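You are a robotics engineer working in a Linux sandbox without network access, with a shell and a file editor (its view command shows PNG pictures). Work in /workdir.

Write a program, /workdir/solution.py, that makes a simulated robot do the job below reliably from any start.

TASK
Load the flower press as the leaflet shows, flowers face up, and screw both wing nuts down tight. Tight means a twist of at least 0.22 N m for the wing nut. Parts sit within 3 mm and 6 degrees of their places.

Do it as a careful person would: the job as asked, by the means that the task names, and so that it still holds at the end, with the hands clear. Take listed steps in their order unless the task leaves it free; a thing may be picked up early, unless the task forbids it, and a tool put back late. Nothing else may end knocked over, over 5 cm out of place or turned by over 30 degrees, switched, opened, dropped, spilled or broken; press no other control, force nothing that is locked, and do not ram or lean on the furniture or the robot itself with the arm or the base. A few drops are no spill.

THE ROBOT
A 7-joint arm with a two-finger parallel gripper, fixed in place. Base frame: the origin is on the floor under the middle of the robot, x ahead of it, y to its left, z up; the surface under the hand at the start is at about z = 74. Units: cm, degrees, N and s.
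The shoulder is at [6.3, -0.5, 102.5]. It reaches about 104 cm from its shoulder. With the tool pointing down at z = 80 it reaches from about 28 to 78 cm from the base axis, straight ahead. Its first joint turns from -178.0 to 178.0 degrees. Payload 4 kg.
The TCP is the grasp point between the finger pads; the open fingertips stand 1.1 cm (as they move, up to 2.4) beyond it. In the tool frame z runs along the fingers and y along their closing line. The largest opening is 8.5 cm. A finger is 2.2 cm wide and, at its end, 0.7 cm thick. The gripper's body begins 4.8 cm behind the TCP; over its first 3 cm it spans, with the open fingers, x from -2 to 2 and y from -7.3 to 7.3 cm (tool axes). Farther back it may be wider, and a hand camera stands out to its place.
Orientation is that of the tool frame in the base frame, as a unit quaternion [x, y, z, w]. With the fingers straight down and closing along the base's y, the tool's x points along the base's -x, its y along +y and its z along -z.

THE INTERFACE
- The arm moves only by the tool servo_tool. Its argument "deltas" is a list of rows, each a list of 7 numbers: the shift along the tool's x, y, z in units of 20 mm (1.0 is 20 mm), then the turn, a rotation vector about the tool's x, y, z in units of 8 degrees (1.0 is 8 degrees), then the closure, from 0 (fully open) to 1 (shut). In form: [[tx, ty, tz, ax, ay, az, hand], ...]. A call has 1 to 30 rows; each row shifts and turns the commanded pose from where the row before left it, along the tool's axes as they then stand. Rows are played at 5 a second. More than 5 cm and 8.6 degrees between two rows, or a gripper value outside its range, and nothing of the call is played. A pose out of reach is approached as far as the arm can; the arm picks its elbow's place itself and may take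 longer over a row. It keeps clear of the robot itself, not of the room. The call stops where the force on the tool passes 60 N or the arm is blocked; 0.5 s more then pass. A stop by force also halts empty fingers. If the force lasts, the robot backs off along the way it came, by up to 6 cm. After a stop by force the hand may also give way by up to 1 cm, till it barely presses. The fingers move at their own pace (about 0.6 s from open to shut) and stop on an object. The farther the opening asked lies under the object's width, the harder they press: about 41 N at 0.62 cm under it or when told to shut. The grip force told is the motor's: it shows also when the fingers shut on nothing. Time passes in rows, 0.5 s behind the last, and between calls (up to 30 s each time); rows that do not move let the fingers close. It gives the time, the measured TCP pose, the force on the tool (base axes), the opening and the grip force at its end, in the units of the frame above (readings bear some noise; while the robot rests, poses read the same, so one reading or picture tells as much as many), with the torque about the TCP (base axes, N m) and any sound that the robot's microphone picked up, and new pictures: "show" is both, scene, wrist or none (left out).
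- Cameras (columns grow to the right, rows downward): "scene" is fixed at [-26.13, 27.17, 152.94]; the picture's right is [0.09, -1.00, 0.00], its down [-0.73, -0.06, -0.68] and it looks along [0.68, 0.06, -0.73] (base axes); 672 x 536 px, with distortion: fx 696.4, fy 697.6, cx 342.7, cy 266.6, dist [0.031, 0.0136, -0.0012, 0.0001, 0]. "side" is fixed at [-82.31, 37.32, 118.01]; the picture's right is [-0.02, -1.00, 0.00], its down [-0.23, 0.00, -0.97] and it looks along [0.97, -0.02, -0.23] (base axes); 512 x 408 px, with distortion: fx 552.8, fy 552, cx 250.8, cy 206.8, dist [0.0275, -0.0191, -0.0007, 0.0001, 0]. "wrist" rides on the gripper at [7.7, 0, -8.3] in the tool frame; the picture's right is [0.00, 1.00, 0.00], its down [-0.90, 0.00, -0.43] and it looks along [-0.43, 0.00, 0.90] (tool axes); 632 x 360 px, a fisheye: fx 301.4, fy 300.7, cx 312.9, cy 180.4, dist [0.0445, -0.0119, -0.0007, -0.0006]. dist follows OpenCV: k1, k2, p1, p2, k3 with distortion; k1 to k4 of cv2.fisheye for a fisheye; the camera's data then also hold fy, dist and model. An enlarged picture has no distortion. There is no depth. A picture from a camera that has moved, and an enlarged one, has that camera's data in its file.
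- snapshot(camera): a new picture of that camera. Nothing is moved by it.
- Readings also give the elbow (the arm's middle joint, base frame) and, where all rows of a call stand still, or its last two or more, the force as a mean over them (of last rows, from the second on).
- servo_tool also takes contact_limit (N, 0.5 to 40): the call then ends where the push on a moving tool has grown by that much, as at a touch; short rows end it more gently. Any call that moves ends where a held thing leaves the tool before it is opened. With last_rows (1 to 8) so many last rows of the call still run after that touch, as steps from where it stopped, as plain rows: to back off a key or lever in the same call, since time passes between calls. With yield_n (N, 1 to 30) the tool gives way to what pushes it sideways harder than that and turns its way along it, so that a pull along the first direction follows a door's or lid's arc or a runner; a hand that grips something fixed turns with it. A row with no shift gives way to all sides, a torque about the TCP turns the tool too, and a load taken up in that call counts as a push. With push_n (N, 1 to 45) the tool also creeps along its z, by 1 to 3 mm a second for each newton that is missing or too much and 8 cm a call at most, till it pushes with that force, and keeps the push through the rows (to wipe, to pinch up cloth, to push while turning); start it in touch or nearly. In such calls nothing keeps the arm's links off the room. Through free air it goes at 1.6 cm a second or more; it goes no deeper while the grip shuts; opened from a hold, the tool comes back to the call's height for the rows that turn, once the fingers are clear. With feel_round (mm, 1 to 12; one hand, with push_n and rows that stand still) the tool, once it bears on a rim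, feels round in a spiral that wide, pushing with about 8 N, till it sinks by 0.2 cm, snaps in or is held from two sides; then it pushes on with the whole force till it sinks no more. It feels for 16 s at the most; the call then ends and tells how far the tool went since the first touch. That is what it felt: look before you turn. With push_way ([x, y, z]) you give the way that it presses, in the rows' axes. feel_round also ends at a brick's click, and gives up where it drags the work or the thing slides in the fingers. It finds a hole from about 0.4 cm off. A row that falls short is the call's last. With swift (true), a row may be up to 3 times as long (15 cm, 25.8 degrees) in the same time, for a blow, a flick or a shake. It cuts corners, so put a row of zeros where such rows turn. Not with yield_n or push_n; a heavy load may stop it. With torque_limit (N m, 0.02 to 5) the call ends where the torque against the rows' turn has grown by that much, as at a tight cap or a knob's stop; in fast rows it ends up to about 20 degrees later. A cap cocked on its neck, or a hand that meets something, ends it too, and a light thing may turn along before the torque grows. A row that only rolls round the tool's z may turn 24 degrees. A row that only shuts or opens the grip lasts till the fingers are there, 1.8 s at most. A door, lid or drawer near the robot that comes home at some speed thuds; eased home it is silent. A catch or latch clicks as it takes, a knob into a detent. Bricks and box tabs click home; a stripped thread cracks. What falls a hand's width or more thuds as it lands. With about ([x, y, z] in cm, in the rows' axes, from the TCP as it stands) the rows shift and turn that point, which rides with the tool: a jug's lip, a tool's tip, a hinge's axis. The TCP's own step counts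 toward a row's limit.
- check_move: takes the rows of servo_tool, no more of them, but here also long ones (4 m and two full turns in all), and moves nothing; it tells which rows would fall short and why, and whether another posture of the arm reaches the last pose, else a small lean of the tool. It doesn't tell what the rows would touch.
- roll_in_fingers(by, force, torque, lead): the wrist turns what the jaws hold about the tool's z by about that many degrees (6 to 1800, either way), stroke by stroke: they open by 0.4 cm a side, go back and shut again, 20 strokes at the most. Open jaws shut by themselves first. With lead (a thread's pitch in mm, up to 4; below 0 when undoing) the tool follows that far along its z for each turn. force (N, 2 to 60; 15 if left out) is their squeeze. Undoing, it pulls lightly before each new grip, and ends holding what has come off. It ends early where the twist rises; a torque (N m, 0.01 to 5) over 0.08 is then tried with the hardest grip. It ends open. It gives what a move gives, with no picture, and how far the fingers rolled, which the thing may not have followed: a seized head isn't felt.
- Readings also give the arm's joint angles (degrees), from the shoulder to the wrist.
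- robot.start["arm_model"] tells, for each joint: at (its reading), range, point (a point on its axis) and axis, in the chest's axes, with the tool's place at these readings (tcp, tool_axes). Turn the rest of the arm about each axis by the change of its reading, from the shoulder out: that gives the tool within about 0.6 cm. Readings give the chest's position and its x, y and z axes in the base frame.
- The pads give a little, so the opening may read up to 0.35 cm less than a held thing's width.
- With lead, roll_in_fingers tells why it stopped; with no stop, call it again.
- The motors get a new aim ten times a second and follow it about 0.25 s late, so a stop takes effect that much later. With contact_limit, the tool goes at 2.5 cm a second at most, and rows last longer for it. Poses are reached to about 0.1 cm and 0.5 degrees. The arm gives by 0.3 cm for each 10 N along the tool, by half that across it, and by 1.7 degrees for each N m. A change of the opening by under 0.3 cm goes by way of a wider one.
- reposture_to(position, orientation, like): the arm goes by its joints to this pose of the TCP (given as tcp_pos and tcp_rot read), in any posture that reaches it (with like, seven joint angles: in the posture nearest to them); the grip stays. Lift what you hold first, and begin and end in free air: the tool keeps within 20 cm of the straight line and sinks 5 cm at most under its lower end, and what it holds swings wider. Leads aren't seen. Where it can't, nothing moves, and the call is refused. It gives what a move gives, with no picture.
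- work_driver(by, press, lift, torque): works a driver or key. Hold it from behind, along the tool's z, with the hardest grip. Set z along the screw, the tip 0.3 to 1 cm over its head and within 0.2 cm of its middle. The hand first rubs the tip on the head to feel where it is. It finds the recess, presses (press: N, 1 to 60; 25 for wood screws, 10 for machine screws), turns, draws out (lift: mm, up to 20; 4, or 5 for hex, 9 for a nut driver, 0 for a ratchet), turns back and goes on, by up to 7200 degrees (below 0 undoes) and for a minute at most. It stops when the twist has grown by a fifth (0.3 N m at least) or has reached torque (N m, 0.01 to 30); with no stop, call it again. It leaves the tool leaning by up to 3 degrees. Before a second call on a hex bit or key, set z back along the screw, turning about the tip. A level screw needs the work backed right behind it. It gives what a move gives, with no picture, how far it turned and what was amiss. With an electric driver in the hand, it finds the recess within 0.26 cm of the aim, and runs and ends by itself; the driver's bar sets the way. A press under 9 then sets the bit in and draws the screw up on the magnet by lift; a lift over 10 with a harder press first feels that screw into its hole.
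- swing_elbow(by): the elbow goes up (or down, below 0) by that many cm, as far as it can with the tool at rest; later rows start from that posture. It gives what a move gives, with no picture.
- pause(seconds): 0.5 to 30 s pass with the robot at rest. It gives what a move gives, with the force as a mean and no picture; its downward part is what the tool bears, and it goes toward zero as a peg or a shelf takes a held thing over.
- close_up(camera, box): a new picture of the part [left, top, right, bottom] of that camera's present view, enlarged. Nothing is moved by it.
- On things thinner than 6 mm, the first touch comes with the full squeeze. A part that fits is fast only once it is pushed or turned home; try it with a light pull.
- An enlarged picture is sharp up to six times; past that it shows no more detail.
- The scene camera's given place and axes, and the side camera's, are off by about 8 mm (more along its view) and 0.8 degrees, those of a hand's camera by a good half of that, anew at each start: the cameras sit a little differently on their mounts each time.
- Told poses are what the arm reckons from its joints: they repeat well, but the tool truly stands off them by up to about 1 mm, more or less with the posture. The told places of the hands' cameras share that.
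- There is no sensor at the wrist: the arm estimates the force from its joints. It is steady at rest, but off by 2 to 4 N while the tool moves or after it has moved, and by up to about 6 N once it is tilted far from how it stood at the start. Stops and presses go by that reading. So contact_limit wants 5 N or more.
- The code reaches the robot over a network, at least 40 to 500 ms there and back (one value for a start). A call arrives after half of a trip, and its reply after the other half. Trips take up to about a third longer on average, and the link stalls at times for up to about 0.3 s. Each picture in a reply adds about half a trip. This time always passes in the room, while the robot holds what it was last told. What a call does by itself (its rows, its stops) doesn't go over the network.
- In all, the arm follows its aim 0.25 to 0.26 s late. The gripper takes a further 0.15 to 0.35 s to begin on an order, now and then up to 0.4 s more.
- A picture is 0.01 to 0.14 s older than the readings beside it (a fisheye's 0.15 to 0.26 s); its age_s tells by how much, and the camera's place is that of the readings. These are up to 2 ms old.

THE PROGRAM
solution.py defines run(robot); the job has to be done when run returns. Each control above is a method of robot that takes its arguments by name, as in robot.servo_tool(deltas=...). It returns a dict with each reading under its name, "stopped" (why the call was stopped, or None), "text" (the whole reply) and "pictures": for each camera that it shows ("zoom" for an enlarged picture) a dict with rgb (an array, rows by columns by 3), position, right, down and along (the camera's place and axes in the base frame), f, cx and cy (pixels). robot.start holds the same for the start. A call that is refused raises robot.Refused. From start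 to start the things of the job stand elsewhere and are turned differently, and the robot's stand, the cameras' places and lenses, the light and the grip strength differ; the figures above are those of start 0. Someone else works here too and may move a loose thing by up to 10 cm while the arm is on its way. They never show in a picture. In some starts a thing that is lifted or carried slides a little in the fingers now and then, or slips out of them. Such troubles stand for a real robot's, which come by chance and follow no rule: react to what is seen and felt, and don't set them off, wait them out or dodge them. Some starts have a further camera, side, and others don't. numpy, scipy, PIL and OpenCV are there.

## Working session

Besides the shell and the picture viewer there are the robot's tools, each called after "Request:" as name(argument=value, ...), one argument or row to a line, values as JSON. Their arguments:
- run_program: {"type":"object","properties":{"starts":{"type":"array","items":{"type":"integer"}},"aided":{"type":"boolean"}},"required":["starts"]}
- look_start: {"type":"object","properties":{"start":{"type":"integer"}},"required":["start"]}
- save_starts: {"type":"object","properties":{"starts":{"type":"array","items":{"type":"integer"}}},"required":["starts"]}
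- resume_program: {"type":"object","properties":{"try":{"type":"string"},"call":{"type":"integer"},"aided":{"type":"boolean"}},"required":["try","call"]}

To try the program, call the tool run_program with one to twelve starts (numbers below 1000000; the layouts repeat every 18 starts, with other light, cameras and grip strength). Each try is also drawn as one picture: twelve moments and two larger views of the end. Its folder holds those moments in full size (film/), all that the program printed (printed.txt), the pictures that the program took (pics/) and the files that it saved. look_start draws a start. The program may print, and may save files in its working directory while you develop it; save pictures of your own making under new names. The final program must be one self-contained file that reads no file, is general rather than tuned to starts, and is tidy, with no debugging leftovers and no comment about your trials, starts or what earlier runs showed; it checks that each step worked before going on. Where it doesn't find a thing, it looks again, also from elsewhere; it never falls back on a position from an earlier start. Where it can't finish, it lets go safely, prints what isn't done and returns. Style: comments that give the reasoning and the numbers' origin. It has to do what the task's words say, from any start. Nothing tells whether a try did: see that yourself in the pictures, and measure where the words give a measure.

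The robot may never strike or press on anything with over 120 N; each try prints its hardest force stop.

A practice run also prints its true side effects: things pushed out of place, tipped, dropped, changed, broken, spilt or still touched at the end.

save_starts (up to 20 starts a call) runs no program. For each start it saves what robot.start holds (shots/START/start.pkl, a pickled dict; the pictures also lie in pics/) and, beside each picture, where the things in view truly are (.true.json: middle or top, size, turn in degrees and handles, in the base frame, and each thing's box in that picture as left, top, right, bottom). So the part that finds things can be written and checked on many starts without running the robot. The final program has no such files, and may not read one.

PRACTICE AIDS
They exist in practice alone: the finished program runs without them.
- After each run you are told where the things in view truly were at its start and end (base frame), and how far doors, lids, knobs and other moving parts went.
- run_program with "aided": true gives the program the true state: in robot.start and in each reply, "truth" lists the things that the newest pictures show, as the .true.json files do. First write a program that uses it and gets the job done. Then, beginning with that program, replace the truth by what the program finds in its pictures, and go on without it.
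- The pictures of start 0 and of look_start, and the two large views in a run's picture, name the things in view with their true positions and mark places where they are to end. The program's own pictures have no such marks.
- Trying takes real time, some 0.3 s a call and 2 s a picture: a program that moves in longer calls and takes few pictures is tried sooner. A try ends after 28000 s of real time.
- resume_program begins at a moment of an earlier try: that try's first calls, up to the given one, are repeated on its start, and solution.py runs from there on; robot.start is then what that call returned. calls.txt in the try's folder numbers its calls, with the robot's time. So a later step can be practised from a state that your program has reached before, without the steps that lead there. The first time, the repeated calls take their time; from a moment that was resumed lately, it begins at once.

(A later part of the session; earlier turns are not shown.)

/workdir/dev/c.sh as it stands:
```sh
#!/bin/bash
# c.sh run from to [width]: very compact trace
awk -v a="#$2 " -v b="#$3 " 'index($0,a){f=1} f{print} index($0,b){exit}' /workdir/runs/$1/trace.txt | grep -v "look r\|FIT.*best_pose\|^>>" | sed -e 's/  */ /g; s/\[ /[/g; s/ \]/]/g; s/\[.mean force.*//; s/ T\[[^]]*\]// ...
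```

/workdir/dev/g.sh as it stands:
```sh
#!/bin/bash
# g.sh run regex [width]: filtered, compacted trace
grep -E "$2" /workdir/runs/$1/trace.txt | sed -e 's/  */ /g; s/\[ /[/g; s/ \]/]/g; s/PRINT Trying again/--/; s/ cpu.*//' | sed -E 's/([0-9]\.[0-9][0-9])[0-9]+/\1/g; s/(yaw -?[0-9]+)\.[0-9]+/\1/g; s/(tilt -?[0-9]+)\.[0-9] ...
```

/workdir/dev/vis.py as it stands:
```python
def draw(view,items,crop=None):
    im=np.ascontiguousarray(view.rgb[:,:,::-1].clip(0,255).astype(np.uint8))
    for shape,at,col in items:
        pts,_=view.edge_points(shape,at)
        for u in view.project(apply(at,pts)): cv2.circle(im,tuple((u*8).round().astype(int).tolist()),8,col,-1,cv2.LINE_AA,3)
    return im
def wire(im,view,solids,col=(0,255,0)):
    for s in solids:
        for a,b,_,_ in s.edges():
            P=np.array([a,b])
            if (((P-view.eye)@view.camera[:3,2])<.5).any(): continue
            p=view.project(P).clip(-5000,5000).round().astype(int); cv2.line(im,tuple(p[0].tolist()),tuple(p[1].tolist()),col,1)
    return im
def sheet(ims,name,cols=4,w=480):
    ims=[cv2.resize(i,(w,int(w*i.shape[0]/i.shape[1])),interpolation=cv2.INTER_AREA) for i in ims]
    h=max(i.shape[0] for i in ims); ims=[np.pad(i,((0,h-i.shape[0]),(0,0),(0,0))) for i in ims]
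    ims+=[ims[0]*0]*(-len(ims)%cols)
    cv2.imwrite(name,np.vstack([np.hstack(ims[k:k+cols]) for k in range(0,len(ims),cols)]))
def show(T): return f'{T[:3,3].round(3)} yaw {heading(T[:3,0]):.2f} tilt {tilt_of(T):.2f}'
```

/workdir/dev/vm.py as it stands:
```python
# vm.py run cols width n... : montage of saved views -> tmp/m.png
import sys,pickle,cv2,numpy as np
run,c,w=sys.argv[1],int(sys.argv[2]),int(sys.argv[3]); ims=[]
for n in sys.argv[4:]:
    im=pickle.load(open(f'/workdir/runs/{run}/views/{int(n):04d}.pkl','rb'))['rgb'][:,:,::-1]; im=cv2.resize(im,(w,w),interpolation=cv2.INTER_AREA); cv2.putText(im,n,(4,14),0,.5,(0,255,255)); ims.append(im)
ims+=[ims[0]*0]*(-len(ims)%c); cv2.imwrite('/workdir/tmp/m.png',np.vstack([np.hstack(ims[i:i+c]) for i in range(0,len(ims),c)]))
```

```bash
cd /workdir; dev/g.sh 051_start216 "TRUE pink|FOUND pink|GRASP none" 120 | head -6; dev/g.sh 051_start216 "GRASP pink" 150 | head -3; dev/c.sh 051_start224 231 240 150 | grep -v settle; dev/c.sh 051_start224 262 273 150 | grep -v settle; python dev/vm.py 051_start216 3 400 348 350 356; cp tmp/m.png tmp/m1.png;  python dev/vm.py 051_start224 3 400 232 263 275; python - <<'EOF'
import cv2,numpy as np
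cv2.imwrite('/workdir/tmp/m.png',np.vstack([cv2.imread('/workdir/tmp/m1.png'),cv2.imread('/workdir/tmp/m.png')]))
EOF
```

```text
TRUE pink card [0.1 4. 2.] yaw 0 tilt 133
FOUND pink card [0.2 3.8 2.1] 09] yaw -0 tilt 44 [344, 356]
GRASP none [0.15 3.71 2.00] yaw -0 tilt 44
TRUE pink card [0.1 4. 2.] yaw 0 tilt 133
FOUND pink card [0.2 3.8 2.] 87] yaw -0 tilt 44 [363, 375]
GRASP none [0.15 3.71 1.88] yaw -0 tilt 44
GRASP pink card w 5.00 open 6.10 tool [22.52 -1.76 2.49] yaw 0 tilt 180 roll 64 in hand [0. 0. 1.69] yaw 0 tilt 180 next 0.0
FIT 84 take blue card share 0.93 at [15.97 1.66 0.9] yaw -1.61 tilt 19.69 moved [-0.08 0.01 0.02] [-1.5 -0.1 -0.4]
FIT 85 take blue card share 0.92 at [15.97 1.66 0.90] yaw -1.60 tilt 19.68 moved [0.01 0.01 0.00] [-1.5 -0.2 -0.4]
 #232 _play n=12 {'contact_limit': 7} p[57.21, 27.95, 77.73] F[-0.7, 1.9, 1.7] gap 6.12 0.1 
 #233 _play n=3 p[57.11, 27.95, 77.76] F[-1.1, 0.9, -0.9] gap 6.12 0.0 
 #234 _play n=3 p[57.12, 27.94, 77.73] F[-1.2, 0.6, 2.0] gap 6.12 0.6 
 #235 _play n=3 p[57.13, 27.92, 77.65] F[-1.4, 1.5, 3.5] gap 6.17 0.5 
 #236 _play n=3 p[57.17, 27.95, 77.65] F[-0.9, 2.0, 3.3] gap 6.17 0.7 
 #237 _play n=3 p[57.15, 27.93, 77.68] F[-0.1, 1.6, 3.2] gap 6.17 1.4 
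 #238 _play n=1 p[57.24, 27.94, 77.82] F[0.9, 1.3, 5.7] gap 4.84 1.1 
 #239 _play n=5 p[57.08, 27.84, 78.97] F[-0.5, 0.5, -0.4] gap 4.75 0.1 
!! take: the blue card has slipped from the fingers
!! fit_next: the blue card has slipped from the fingers
!! try_again: the blue card has slipped from the fingers
PRINT Trying again: the blue card has slipped from the fingers.
 #240 _play n=11 p[57.49, 28.21, 90.02] F[-1.9, 0.9, -0.2] gap 4.75 0.0 
FIT 88 take blue card share 0.81 at [16.11 3.14 1.20] yaw -2.53 tilt 28.88 moved [0.06 -0.03 -0.05] [-0.7 -0.2 0.2]
FIT 89 take blue card share 0.82 at [16.11 3.14 1.20] yaw -2.51 tilt 28.92 moved [0.09 -0.10 -0.14] [-0.7 -0.2 0.2]
 #263 _play n=12 {'contact_limit': 7} p[55.58, 31.14, 77.46] F[0.4, -0.3, 0.2] gap 5.83 0.1 
 #264 _play n=3 p[55.56, 31.14, 77.37] F[0.2, 0.5, 2.1] gap 5.83 0.3 
 #265 _play n=1 p[55.59, 31.13, 77.56] F[-2.6, 0.5, 3.3] gap 4.63 6.7 
 #266 _play n=5 p[55.54, 31.15, 78.88] F[0.0, 1.0, 0.2] gap 4.63 4.7 
 #267 _play n=20 p[42.25, 40.49, 84.37] F[-0.7, -0.2, 0.9] gap 4.63 4.9 
FIT 90 look_in_hand blue card share 0.88 at [0.04 0.10 8.04] yaw 0.16 tilt 0.96 moved [0.06 0.06 0.00] [0.8 0.1 0.]
 #269 _play n=5 p[42.16, 40.51, 83.22] F[-1.1, 0.5, 0.4] gap 4.63 5.2 
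 #270 _play n=11 {'contact_limit': 6} p[42.2, 40.52, 82.62] F[0.8, 1.1, -1.4] gap 4.39 0.8 stopped in row 6: the held thing left the tool
 #271 _play n=7 p[42.2, 40.54, 84.66] F[-1.0, 1.0, -1.4] gap 4.44 0.2 
 #272 _play n=6 p[42.1, 40.46, 84.26] F[-0.8, 1.2, 0.6] gap 4.39 0.2 
!! thread_on: the blue card has slipped from the fingers
!! fit_next: the blue card has slipped from the fingers
!! try_again: the blue card has slipped from the fingers
PRINT Trying again: the blue card has slipped from the fingers.
 #273 _play n=7 p[42.81, 41.23, 90.03] F[-1.0, 0.2, -1.6] gap 4.39 0.1 Traceback (most recent call last):
  File "/workdir/dev/vm.py", line 5, in <module>
    im=pickle.load(open(f'/workdir/runs/{run}/views/{int(n):04d}.pkl','rb'))['rgb'][:,:,::-1]; im=cv2.resize(im,(w,w),interpolation=cv2.INTER_AREA); cv2.putText(im,n,(4,14),0,.5,(0,255,255)); ims.append(im)
                   ~~~~^^^^^^^^^^^^^^^^^^^^^^^^^^^^^^^^^^^^^^^^^^^^^^^^^^^^
FileNotFoundError: [Errno 2] No such file or directory: '/workdir/runs/051_start224/views/0232.pkl'
```

```bash
cd /workdir
cat src/a_geometry.py | sed -n 1,125p; grep -n "def shows" -A12 src/c_vision.py; grep -n "^def levelled" -A8 src/*.py; grep -n "^SEEN" src/*.py
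```

```text
"""Loads the flower press as its leaflet shows and screws both wing nuts down tight.

A fixed camera gives the board's rough place. The hand camera then surveys the board, is calibrated on the
plates and the fingertips, and finds each part by fitting its edges. Each part is taken with a grasp that keeps
the hand clear, found anew in the hand, threaded on the studs and checked on its seat. A part that lies badly
is set down upright and taken again; one that has slipped or been moved is looked for. The nuts are turned half
a turn at a time till the torque stops the wrist. Lengths are in cm, angles in degrees, forces in N.
"""
import contextlib
import functools
import itertools

import cv2
import numpy as np
from scipy.ndimage import maximum_filter1d
from scipy.optimize import least_squares, linear_sum_assignment
from scipy.spatial.transform import Rotation

EX, EY, EZ = np.eye(3)


# ---------------------------------------------------------------- poses (4 x 4 matrices, cm and degrees)

def pose(rotation=np.eye(3), place=(0, 0, 0)):
    matrix = np.eye(4)
    matrix[:3, :3], matrix[:3, 3] = rotation, place
    return matrix


def shift(x=0.0, y=0.0, z=0.0):
    return pose(place=(x, y, z))


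def turn(axis, degrees):
    return pose(Rotation.from_rotvec(np.radians(degrees) * np.asarray(axis, float)).as_matrix())


def inverse(matrix):
    return np.linalg.inv(matrix)


def apply(matrix, points):
    return np.asarray(points, float) @ matrix[:3, :3].T + matrix[:3, 3]


def unit(vectors):
    return vectors / np.maximum(np.linalg.norm(vectors, axis=-1, keepdims=True), 1e-9)


def wrap(degrees, period=360):
    return (degrees + period / 2) % period - period / 2


def heading(vector):
    return np.degrees(np.arctan2(vector[1], vector[0]))


def angle_between(a, b):
    return np.degrees(np.arccos(np.clip(unit(a) @ unit(b), -1, 1)))


def tilt_of(matrix):
    return angle_between(matrix[:3, 2], EZ)


def distance(a, b):
    return np.linalg.norm(a[:3, 3] - b[:3, 3])


def level(place, degrees=0.0):
    """An upright frame at the place, its x along the given heading."""
    return shift(*place) @ turn(EZ, degrees)


def levelled(at):
    """A fitted pose, set level if it is so within the fit's noise."""
    return at if tilt_of(at) > 2 else level(at[:3, 3], heading(at[:3, 0]))


def pointing_down(place, degrees):
    """The tool with its fingers straight down and its x (the camera's side) along the given heading."""
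    return level(place, degrees) @ turn(EX, 180)


def least_turn(a, b):
    """The smallest turn that takes the direction a to the direction b."""
    return turn(unit(np.cross(a, b)), angle_between(a, b))


# ---------------------------------------------------------------- shapes made of convex prisms

def circle(radius, centre=(0, 0), corners=36):
    angles = np.arange(corners) * 2 * np.pi / corners
    return np.column_stack([np.cos(angles), np.sin(angles)]) * radius + centre


def rectangle(x0, x1, y0, y1):
    return np.array([[x0, y0], [x1, y0], [x1, y1], [x0, y1]], float)


def raised(outline, z):
    return np.column_stack([outline, np.full(len(outline), z)])


class Prism:
    """A convex outline (anticlockwise) drawn out from z = low to z = high, then set at a pose."""

    def __init__(self, outline, low, high, at=np.eye(4)):
        outline = np.asarray(outline, float)
        self.plan, self.at = (outline, low, high), at
        side = np.roll(outline, -1, axis=0) - outline
        normals = np.vstack([raised(unit(side[:, ::-1] * [1, -1]), 0), -EZ, EZ])
        self.low, self.high = apply(at, raised(outline, low)), apply(at, raised(outline, high))
        self.corners = np.vstack([self.low, self.high])
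        self.normals = normals @ at[:3, :3].T
        self.offsets = (self.corners @ self.normals.T).max(axis=0)

    def placed(self, at):
        return Prism(*self.plan, at @ self.at)

    def skin(self, spacing):
        """Points all over the surface, about so far apart."""
        def steps(a, b):
            return np.linspace(a, b, int(np.linalg.norm(b - a, axis=-1).max() / spacing) + 2)

42:    def shows(self, points):
43-        pixels = self.project(points)
44-        shown = ((pixels > 4) & (pixels < self.size - 5)).all(axis=-1)
45-        for screen in self.screens:
46-            shown &= ~screen.hides(points, self.eye)
47-        return shown
48-
49-    def contrast(self, blur):
50-        """Log brightness and two log colour ratios. Colour counts for more, as shadows hardly change it."""
51-        if blur not in self.contrasts:
52-            r, g, b = np.moveaxis(np.log(cv2.GaussianBlur(self.rgb, (0, 0), blur) + 25), 2, 0)
53-            self.contrasts[blur] = np.dstack([(r + g + b) / 3, 2.5 * (r - g), 2.5 * (g - b)])
54-        return self.contrasts[blur]
src/a_geometry.py:75:def levelled(at):
src/a_geometry.py-76-    """A fitted pose, set level if it is so within the fit's noise."""
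src/a_geometry.py-77-    return at if tilt_of(at) > 2 else level(at[:3, 3], heading(at[:3, 0]))
src/a_geometry.py-78-
src/a_geometry.py-79-
src/a_geometry.py-80-def pointing_down(place, degrees):
src/a_geometry.py-81-    """The tool with its fingers straight down and its x (the camera's side) along the given heading."""
src/a_geometry.py-82-    return level(place, degrees) @ turn(EX, 180)
src/a_geometry.py-83-
src/c_vision.py:5:SEEN = 0.6  # the share of its edges that a fit has to meet; a true one meets 0.75 or more, a chance one about 0.3
```

```bash
cd /workdir; ls; wc -l src/*.py; diff -r src tmp/src_049 && echo same; cat dev/build.sh; cat dev/exp.sh
```

```text
__pycache__
dev
pics
runs
shots
solution.py
src
start0
tmp
   190 src/a_geometry.py
    99 src/b_models.py
   150 src/c_vision.py
   356 src/d_finding.py
   203 src/e_arm.py
   200 src/f_planning.py
   565 src/g_job.py
   210 src/h_nuts.py
  1973 total
same
#!/bin/bash
# the final program: the sources alone
cd /workdir; cat src/*.py > solution.py; python3 -m py_compile solution.py; wc -l solution.py
#!/bin/bash
# experiment: all sources + tracing + the given script
cd /workdir; cat src/*.py dev/vis.py dev/trace.py $1 > solution.py; python3 -m py_compile solution.py
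[ctx5] exp 023 (resume 022_start8 call 418): with push_n>=10 the hand does not ride up on a flat washer; lift NOT confirmed (rows only unloaded the arm)
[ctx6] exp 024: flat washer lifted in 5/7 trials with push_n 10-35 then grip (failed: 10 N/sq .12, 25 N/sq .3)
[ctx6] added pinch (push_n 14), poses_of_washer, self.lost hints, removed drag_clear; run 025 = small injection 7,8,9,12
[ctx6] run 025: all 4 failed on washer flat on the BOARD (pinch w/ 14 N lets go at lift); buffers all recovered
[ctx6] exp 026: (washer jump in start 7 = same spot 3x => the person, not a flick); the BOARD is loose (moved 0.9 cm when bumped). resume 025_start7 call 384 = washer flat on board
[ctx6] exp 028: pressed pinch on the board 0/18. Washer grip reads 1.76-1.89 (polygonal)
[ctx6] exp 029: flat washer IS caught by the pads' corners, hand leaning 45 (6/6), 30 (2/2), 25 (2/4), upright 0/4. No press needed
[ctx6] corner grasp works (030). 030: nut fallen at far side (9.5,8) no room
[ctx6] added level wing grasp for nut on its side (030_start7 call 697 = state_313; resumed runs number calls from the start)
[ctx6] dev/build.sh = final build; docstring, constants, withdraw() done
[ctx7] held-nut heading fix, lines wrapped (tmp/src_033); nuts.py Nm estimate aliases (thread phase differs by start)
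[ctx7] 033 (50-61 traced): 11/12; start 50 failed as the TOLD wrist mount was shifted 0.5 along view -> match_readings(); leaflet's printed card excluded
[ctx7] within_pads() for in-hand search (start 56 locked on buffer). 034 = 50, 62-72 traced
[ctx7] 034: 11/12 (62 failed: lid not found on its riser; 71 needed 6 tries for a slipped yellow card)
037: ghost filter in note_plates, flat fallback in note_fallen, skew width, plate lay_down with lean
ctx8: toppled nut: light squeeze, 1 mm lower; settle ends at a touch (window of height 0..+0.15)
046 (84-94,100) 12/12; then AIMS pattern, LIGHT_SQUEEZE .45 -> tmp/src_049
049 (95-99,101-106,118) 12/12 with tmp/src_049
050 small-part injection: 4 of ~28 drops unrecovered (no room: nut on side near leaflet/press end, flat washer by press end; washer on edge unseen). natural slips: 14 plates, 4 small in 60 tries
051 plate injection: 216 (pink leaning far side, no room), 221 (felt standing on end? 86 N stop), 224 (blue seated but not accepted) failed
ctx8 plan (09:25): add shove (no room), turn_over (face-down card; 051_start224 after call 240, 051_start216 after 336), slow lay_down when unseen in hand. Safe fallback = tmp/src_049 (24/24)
```

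```bash
cd /workdir; cat src/a_geometry.py src/b_models.py
```

```text
"""Loads the flower press as its leaflet shows and screws both wing nuts down tight.

A fixed camera gives the board's rough place. The hand camera then surveys the board, is calibrated on the
plates and the fingertips, and finds each part by fitting its edges. Each part is taken with a grasp that keeps
the hand clear, found anew in the hand, threaded on the studs and checked on its seat. A part that lies badly
is set down upright and taken again; one that has slipped or been moved is looked for. The nuts are turned half
a turn at a time till the torque stops the wrist. Lengths are in cm, angles in degrees, forces in N.
"""
import contextlib
import functools
import itertools

import cv2
import numpy as np
from scipy.ndimage import maximum_filter1d
from scipy.optimize import least_squares, linear_sum_assignment
from scipy.spatial.transform import Rotation

EX, EY, EZ = np.eye(3)


# ---------------------------------------------------------------- poses (4 x 4 matrices, cm and degrees)

def pose(rotation=np.eye(3), place=(0, 0, 0)):
    matrix = np.eye(4)
    matrix[:3, :3], matrix[:3, 3] = rotation, place
    return matrix


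def shift(x=0.0, y=0.0, z=0.0):
    return pose(place=(x, y, z))


def turn(axis, degrees):
    return pose(Rotation.from_rotvec(np.radians(degrees) * np.asarray(axis, float)).as_matrix())


def inverse(matrix):
    return np.linalg.inv(matrix)


def apply(matrix, points):
    return np.asarray(points, float) @ matrix[:3, :3].T + matrix[:3, 3]


def unit(vectors):
    return vectors / np.maximum(np.linalg.norm(vectors, axis=-1, keepdims=True), 1e-9)


def wrap(degrees, period=360):
    return (degrees + period / 2) % period - period / 2


def heading(vector):
    return np.degrees(np.arctan2(vector[1], vector[0]))


def angle_between(a, b):
    return np.degrees(np.arccos(np.clip(unit(a) @ unit(b), -1, 1)))


def tilt_of(matrix):
    return angle_between(matrix[:3, 2], EZ)


def distance(a, b):
    return np.linalg.norm(a[:3, 3] - b[:3, 3])


def level(place, degrees=0.0):
    """An upright frame at the place, its x along the given heading."""
    return shift(*place) @ turn(EZ, degrees)


def levelled(at):
    """A fitted pose, set level if it is so within the fit's noise."""
    return at if tilt_of(at) > 2 else level(at[:3, 3], heading(at[:3, 0]))


def pointing_down(place, degrees):
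    """The tool with its fingers straight down and its x (the camera's side) along the given heading."""
    return level(place, degrees) @ turn(EX, 180)


def least_turn(a, b):
    """The smallest turn that takes the direction a to the direction b."""
    return turn(unit(np.cross(a, b)), angle_between(a, b))


# ---------------------------------------------------------------- shapes made of convex prisms

def circle(radius, centre=(0, 0), corners=36):
    angles = np.arange(corners) * 2 * np.pi / corners
    return np.column_stack([np.cos(angles), np.sin(angles)]) * radius + centre


def rectangle(x0, x1, y0, y1):
    return np.array([[x0, y0], [x1, y0], [x1, y1], [x0, y1]], float)


def raised(outline, z):
    return np.column_stack([outline, np.full(len(outline), z)])


class Prism:
    """A convex outline (anticlockwise) drawn out from z = low to z = high, then set at a pose."""

    def __init__(self, outline, low, high, at=np.eye(4)):
        outline = np.asarray(outline, float)
        self.plan, self.at = (outline, low, high), at
        side = np.roll(outline, -1, axis=0) - outline
        normals = np.vstack([raised(unit(side[:, ::-1] * [1, -1]), 0), -EZ, EZ])
        self.low, self.high = apply(at, raised(outline, low)), apply(at, raised(outline, high))
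        self.corners = np.vstack([self.low, self.high])
        self.normals = normals @ at[:3, :3].T
        self.offsets = (self.corners @ self.normals.T).max(axis=0)

    def placed(self, at):
        return Prism(*self.plan, at @ self.at)

    def skin(self, spacing):
        """Points all over the surface, about so far apart."""
        def steps(a, b):
            return np.linspace(a, b, int(np.linalg.norm(b - a, axis=-1).max() / spacing) + 2)

        rings = [0 * self.low + self.low.mean(axis=0), self.low, self.high, 0 * self.high + self.high.mean(axis=0)]
        return np.vstack([steps(p, q)[1:] for a, b in zip(rings, rings[1:]) for ring in steps(a, b)[1:]
                          for p, q in zip(ring, np.roll(ring, 1, axis=0))])

    def edges(self):
        """Each edge as its two ends and the normals of the two faces that meet there."""
        count = len(self.low)
        for i in range(count):
            j = (i + 1) % count
            yield self.low[i], self.low[j], self.normals[i], self.normals[-2]
            yield self.high[i], self.high[j], self.normals[i], self.normals[-1]
            yield self.low[j], self.high[j], self.normals[i], self.normals[j]

    def crossing(self, points, eye):
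        """Where the lines from the points (0) to the eye (1) enter and leave; they miss if enter > leave."""
        rate = (eye - points) @ self.normals.T
        at = (self.offsets - points @ self.normals.T) / np.where(np.abs(rate) < 1e-9, 1e-9, rate)
        return np.where(rate < 0, at, -np.inf).max(axis=1), np.where(rate >= 0, at, np.inf).min(axis=1)

    def hides(self, points, eye):
        enter, leave = self.crossing(points, eye)
        return (enter < leave) & (leave > 1e-3) & (enter < 1)


def box(x0, x1, y0, y1, z0, z1, at=np.eye(4)):
    return Prism(rectangle(x0, x1, y0, y1), z0, z1, at)


class Shape:
    """What a part looks like: its solids, the rims on its flat faces, and points along all their edges.

    A rim is (centre x, z, radius, +1 or -1 for the way its face looks). use(point) picks the solids' edges
    that show reliably.
    """

    def __init__(self, solids, rims, spacing, use=None):
        self.solids = solids
        samples = []
        for index, solid in enumerate(solids):
            for a, b, first, second in solid.edges():
                count = max(1, round(np.linalg.norm(b - a) / spacing))
                for point in a + np.outer((np.arange(count) + 0.5) / count, b - a):
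                    if use is None or use(point):
                        samples.append([*point, *unit(b - a), *first, *second, index])
        for x, z, radius, way in rims:
            for c, s in circle(1, corners=24):
                samples.append([x + radius * c, radius * s, z, -s, c, 0, *way * EZ, *way * EZ, 0])
        samples = np.array(samples)
        self.points, self.tangents, self.first, self.second = np.split(samples[:, :12], 4, axis=1)
        self.owner = samples[:, 12]
        # The facets of a round wall meet at 10 degrees and make no line; a rim has the same face twice.
        meet = (self.first * self.second).sum(axis=1)
        self.sharp = (meet < 0.5) | (meet > 0.9999)
        self.corners = np.vstack([solid.corners for solid in solids])
        self.middle = (self.corners.min(axis=0) + self.corners.max(axis=0)) / 2
        self.radius = np.linalg.norm(self.corners - self.middle, axis=1).max()

    def seen_from(self, eye):
        """The indices of the edge points that are in sight."""
        sight = eye - self.points
        first, second = (sight * self.first).sum(axis=1) > 0, (sight * self.second).sum(axis=1) > 0
        index = np.flatnonzero((first != second) | (first & second & self.sharp))
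        for number, solid in enumerate(self.solids):
            index = index[(self.owner[index] == number) | ~solid.hides(self.points[index], eye)]
        return index


# ---------------------------------------------------------------- the kit, as measured in close-ups
# Each part's frame is in the middle of its underside, with z up through its hole or holes.

STUD_X = 5.9            # the studs, and the holes of all plates, are this far from the middle
STUD_TOP, BASE_THICK = 6.7, 1.4
HUB_RADIUS, HUB_HEIGHT, WING_SPAN, WING_THICK = 0.663, 0.805, 3.44, 0.27
RING_RADIUS = 0.955     # buffers and washers alike
WING = [(0.5, 0.12), (1.19, 0.42), (1.71, 1.12), (1.72, 1.59), (1.39, 1.83), (0.96, 1.68), (0.5, 0.7)]
THICKNESS = {"felt pad": 0.4, "yellow card": 0.27, "blue card": 0.27, "pink card": 0.27, "lid": 1.0,
             "buffer": 0.8, "washer": 0.2}


def plate_shape(thickness):
    rims = [(x, z, 0.375, way) for x in (-STUD_X, STUD_X) for z, way in ((0, -1), (thickness, 1))]
    return Shape([box(-7.5, 7.5, -2.5, 2.5, 0, thickness)], rims, 0.4)


def ring_shape(thickness, use=None):
    return Shape([Prism(circle(RING_RADIUS), 0, thickness)], [(0, 0, 0.33, -1), (0, thickness, 0.33, 1)],
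                 0.15, use=use)


SHAPES = {name: plate_shape(THICKNESS[name]) for name in ("felt pad", "yellow card", "blue card", "pink card", "lid")}
SHAPES["buffer"] = ring_shape(THICKNESS["buffer"])
SHAPES["washer"] = ring_shape(THICKNESS["washer"], use=lambda p: p[2] > 0.19)  # its wall mirrors the wood
SHAPES["wing nut"] = Shape(
    [Prism(circle(HUB_RADIUS), 0, HUB_HEIGHT)]
    + [Prism(WING, -WING_THICK / 2, WING_THICK / 2, turn(EZ, a) @ turn(EX, 90)) for a in (0, 180)],
    [(0, 0, 0.33, -1), (0, HUB_HEIGHT, 0.33, 1)], 0.11)

PLATES, RINGS = ("felt pad", "yellow card", "blue card", "pink card", "lid"), ("buffer", "washer")
SMALL = (*RINGS, "wing nut")
# Log red/green and log green/blue, both less the grey felt's, and the share of the face that has a pattern.
LOOKS = {"felt pad": (0, 0, 0), "yellow card": (0.07, 0.45, 0.1), "blue card": (-0.2, -0.12, 0.1),
         "pink card": (0.17, -0.03, 0.1), "lid": (0.08, 0.16, 0.05)}


def stud_shape(places):
    """Studs in the press's frame: M6, chamfered to a 4 mm flat. Their upper 1 cm shows over a full stack."""
    return Shape([Prism(circle(0.301, (x, 0)), STUD_TOP - 1, STUD_TOP - 0.11) for x in places],
                 [(x, STUD_TOP, 0.2, 1) for x in places], 0.06, use=lambda p: p[2] > STUD_TOP - 0.99)


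STUDS, STUD = stud_shape((-STUD_X, STUD_X)), stud_shape((0,))
PRESS = [box(-7.5, 7.5, -2.5, 2.5, 0, BASE_THICK),
         *[Prism(circle(0.3, (x, 0), 8), 0, STUD_TOP) for x in (-STUD_X, STUD_X)]]

# The board's frame is on its face under the middle of the press, x along the press, y away from the robot.
TABLE_TOP, BOARD_THICK, RISER_HEIGHT = 74.0, 1.2, 0.8
RISER = (-5.1, 5.1, -1.35, 1.35)  # the outline of each of the blocks that the plates wait on
RISERS = [(x, y) for x in (-22.5, 22.5) for y in (-17.8, -9.8, -1.8, 6.2)]
LEAFLET_Y = 12.4
LEAFLET = box(-21.4, 21.4, 0, 0.3, 0, 31, shift(y=LEAFLET_Y) @ turn(EX, -25))
BOARD = [box(-35, 35, -21.5, 31.5, -BOARD_THICK, 0), LEAFLET,
         box(-5.2, 5.2, -3.4, 3.4, 0, 0.7), box(-8.3, 8.3, -1.6, 1.6, 0, 0.7),              # the fences round the press
         *[box(*RISER, 0, RISER_HEIGHT, shift(x, y)) for x, y in RISERS],
         *[Prism(circle(0.65, (x, -9.5), 8), 0, 1.05) for x in (-2.8, 2.8)],                # the washers' posts
         *[Prism(circle(0.3, (side * x, y), 8), 0, 0.45) for x, y in ((4.6, -16.6), (8.6, -9.6)) for side in (-1, 1)]]


# ---------------------------------------------------------------- the hand, in the tool frame

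OPEN = 8.5
# The hand camera as the robot's description gives it; its true mount is found by calibration.
NOMINAL_MOUNT = shift(7.69, 0, -8.3) @ turn(EY, -25.45) @ turn(EZ, 90)
ACROSS = turn(EZ, 90) @ turn(EX, 90)  # for outlines that are drawn in the tool's y and z


def fingertip(gap):
    """How far the fingertips stand beyond the TCP: they swing on 5.7 cm links (checked by touching the board)."""
    return np.sqrt(5.715 ** 2 - (gap / 2 - 0.6) ** 2) - 3.295


def fingertip_shape(gap):
    """The pads' front end edges as the hand camera sees them: rounding makes them look 0.3 cm short."""
    end = fingertip(gap) - 0.31
    pads = [box(-1.1, 1.1, gap / 2, gap / 2 + 0.65, end - 3.4, end, turn(EZ, a)) for a in (0, 180)]
    return Shape(pads, [], 0.04, use=lambda p: p[0] > 1.09 and p[2] > end - 0.01 and 0.1 < abs(p[1]) - gap / 2 < 0.55)


def finger_solids(gap):
    """The two pads and the fingers' ends behind them."""
    tip, inner = fingertip(gap), gap / 2
    back = [(inner + 0.2, tip - 4.5), (inner + 2.3, tip - 4.5), (inner + 1.4, tip - 1.2), (inner + 0.75, tip - 0.9),
            (inner + 0.2, tip - 0.9)]
    finger = [box(-1.1, 1.1, inner, inner + 0.72, tip - 3.75, tip), Prism(back, -0.8, 0.8, ACROSS)]
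    return finger + [solid.placed(turn(EZ, 180)) for solid in finger]


def hand_solids(gap):
    """The rest, as the side camera shows it: links, palm, wrist, camera, plug, and the arm's own sensor."""
    tip, inner = fingertip(gap), gap / 2
    links = Prism([(0.8, -10.5), (7.3, -9), (7.3, -7), (inner + 2.6, tip - 3.8), (inner + 0.3, tip - 3.8), (0.8, -8)],
                  -1.95, 1.95, ACROSS)
    return [links, links.placed(turn(EZ, 180)), box(-2, 2, -3, 3, -10.5, -4.8),
            Prism(circle(4.2, corners=10), -35, -10.5), box(4, 10.4, -1.7, 1.7, -13, -8.9),
            box(-5.1, -2.7, -1.7, 1.7, -13.2, -9), box(3.5, 8.7, -4.7, 4.7, -17.7, -14.7)]
```

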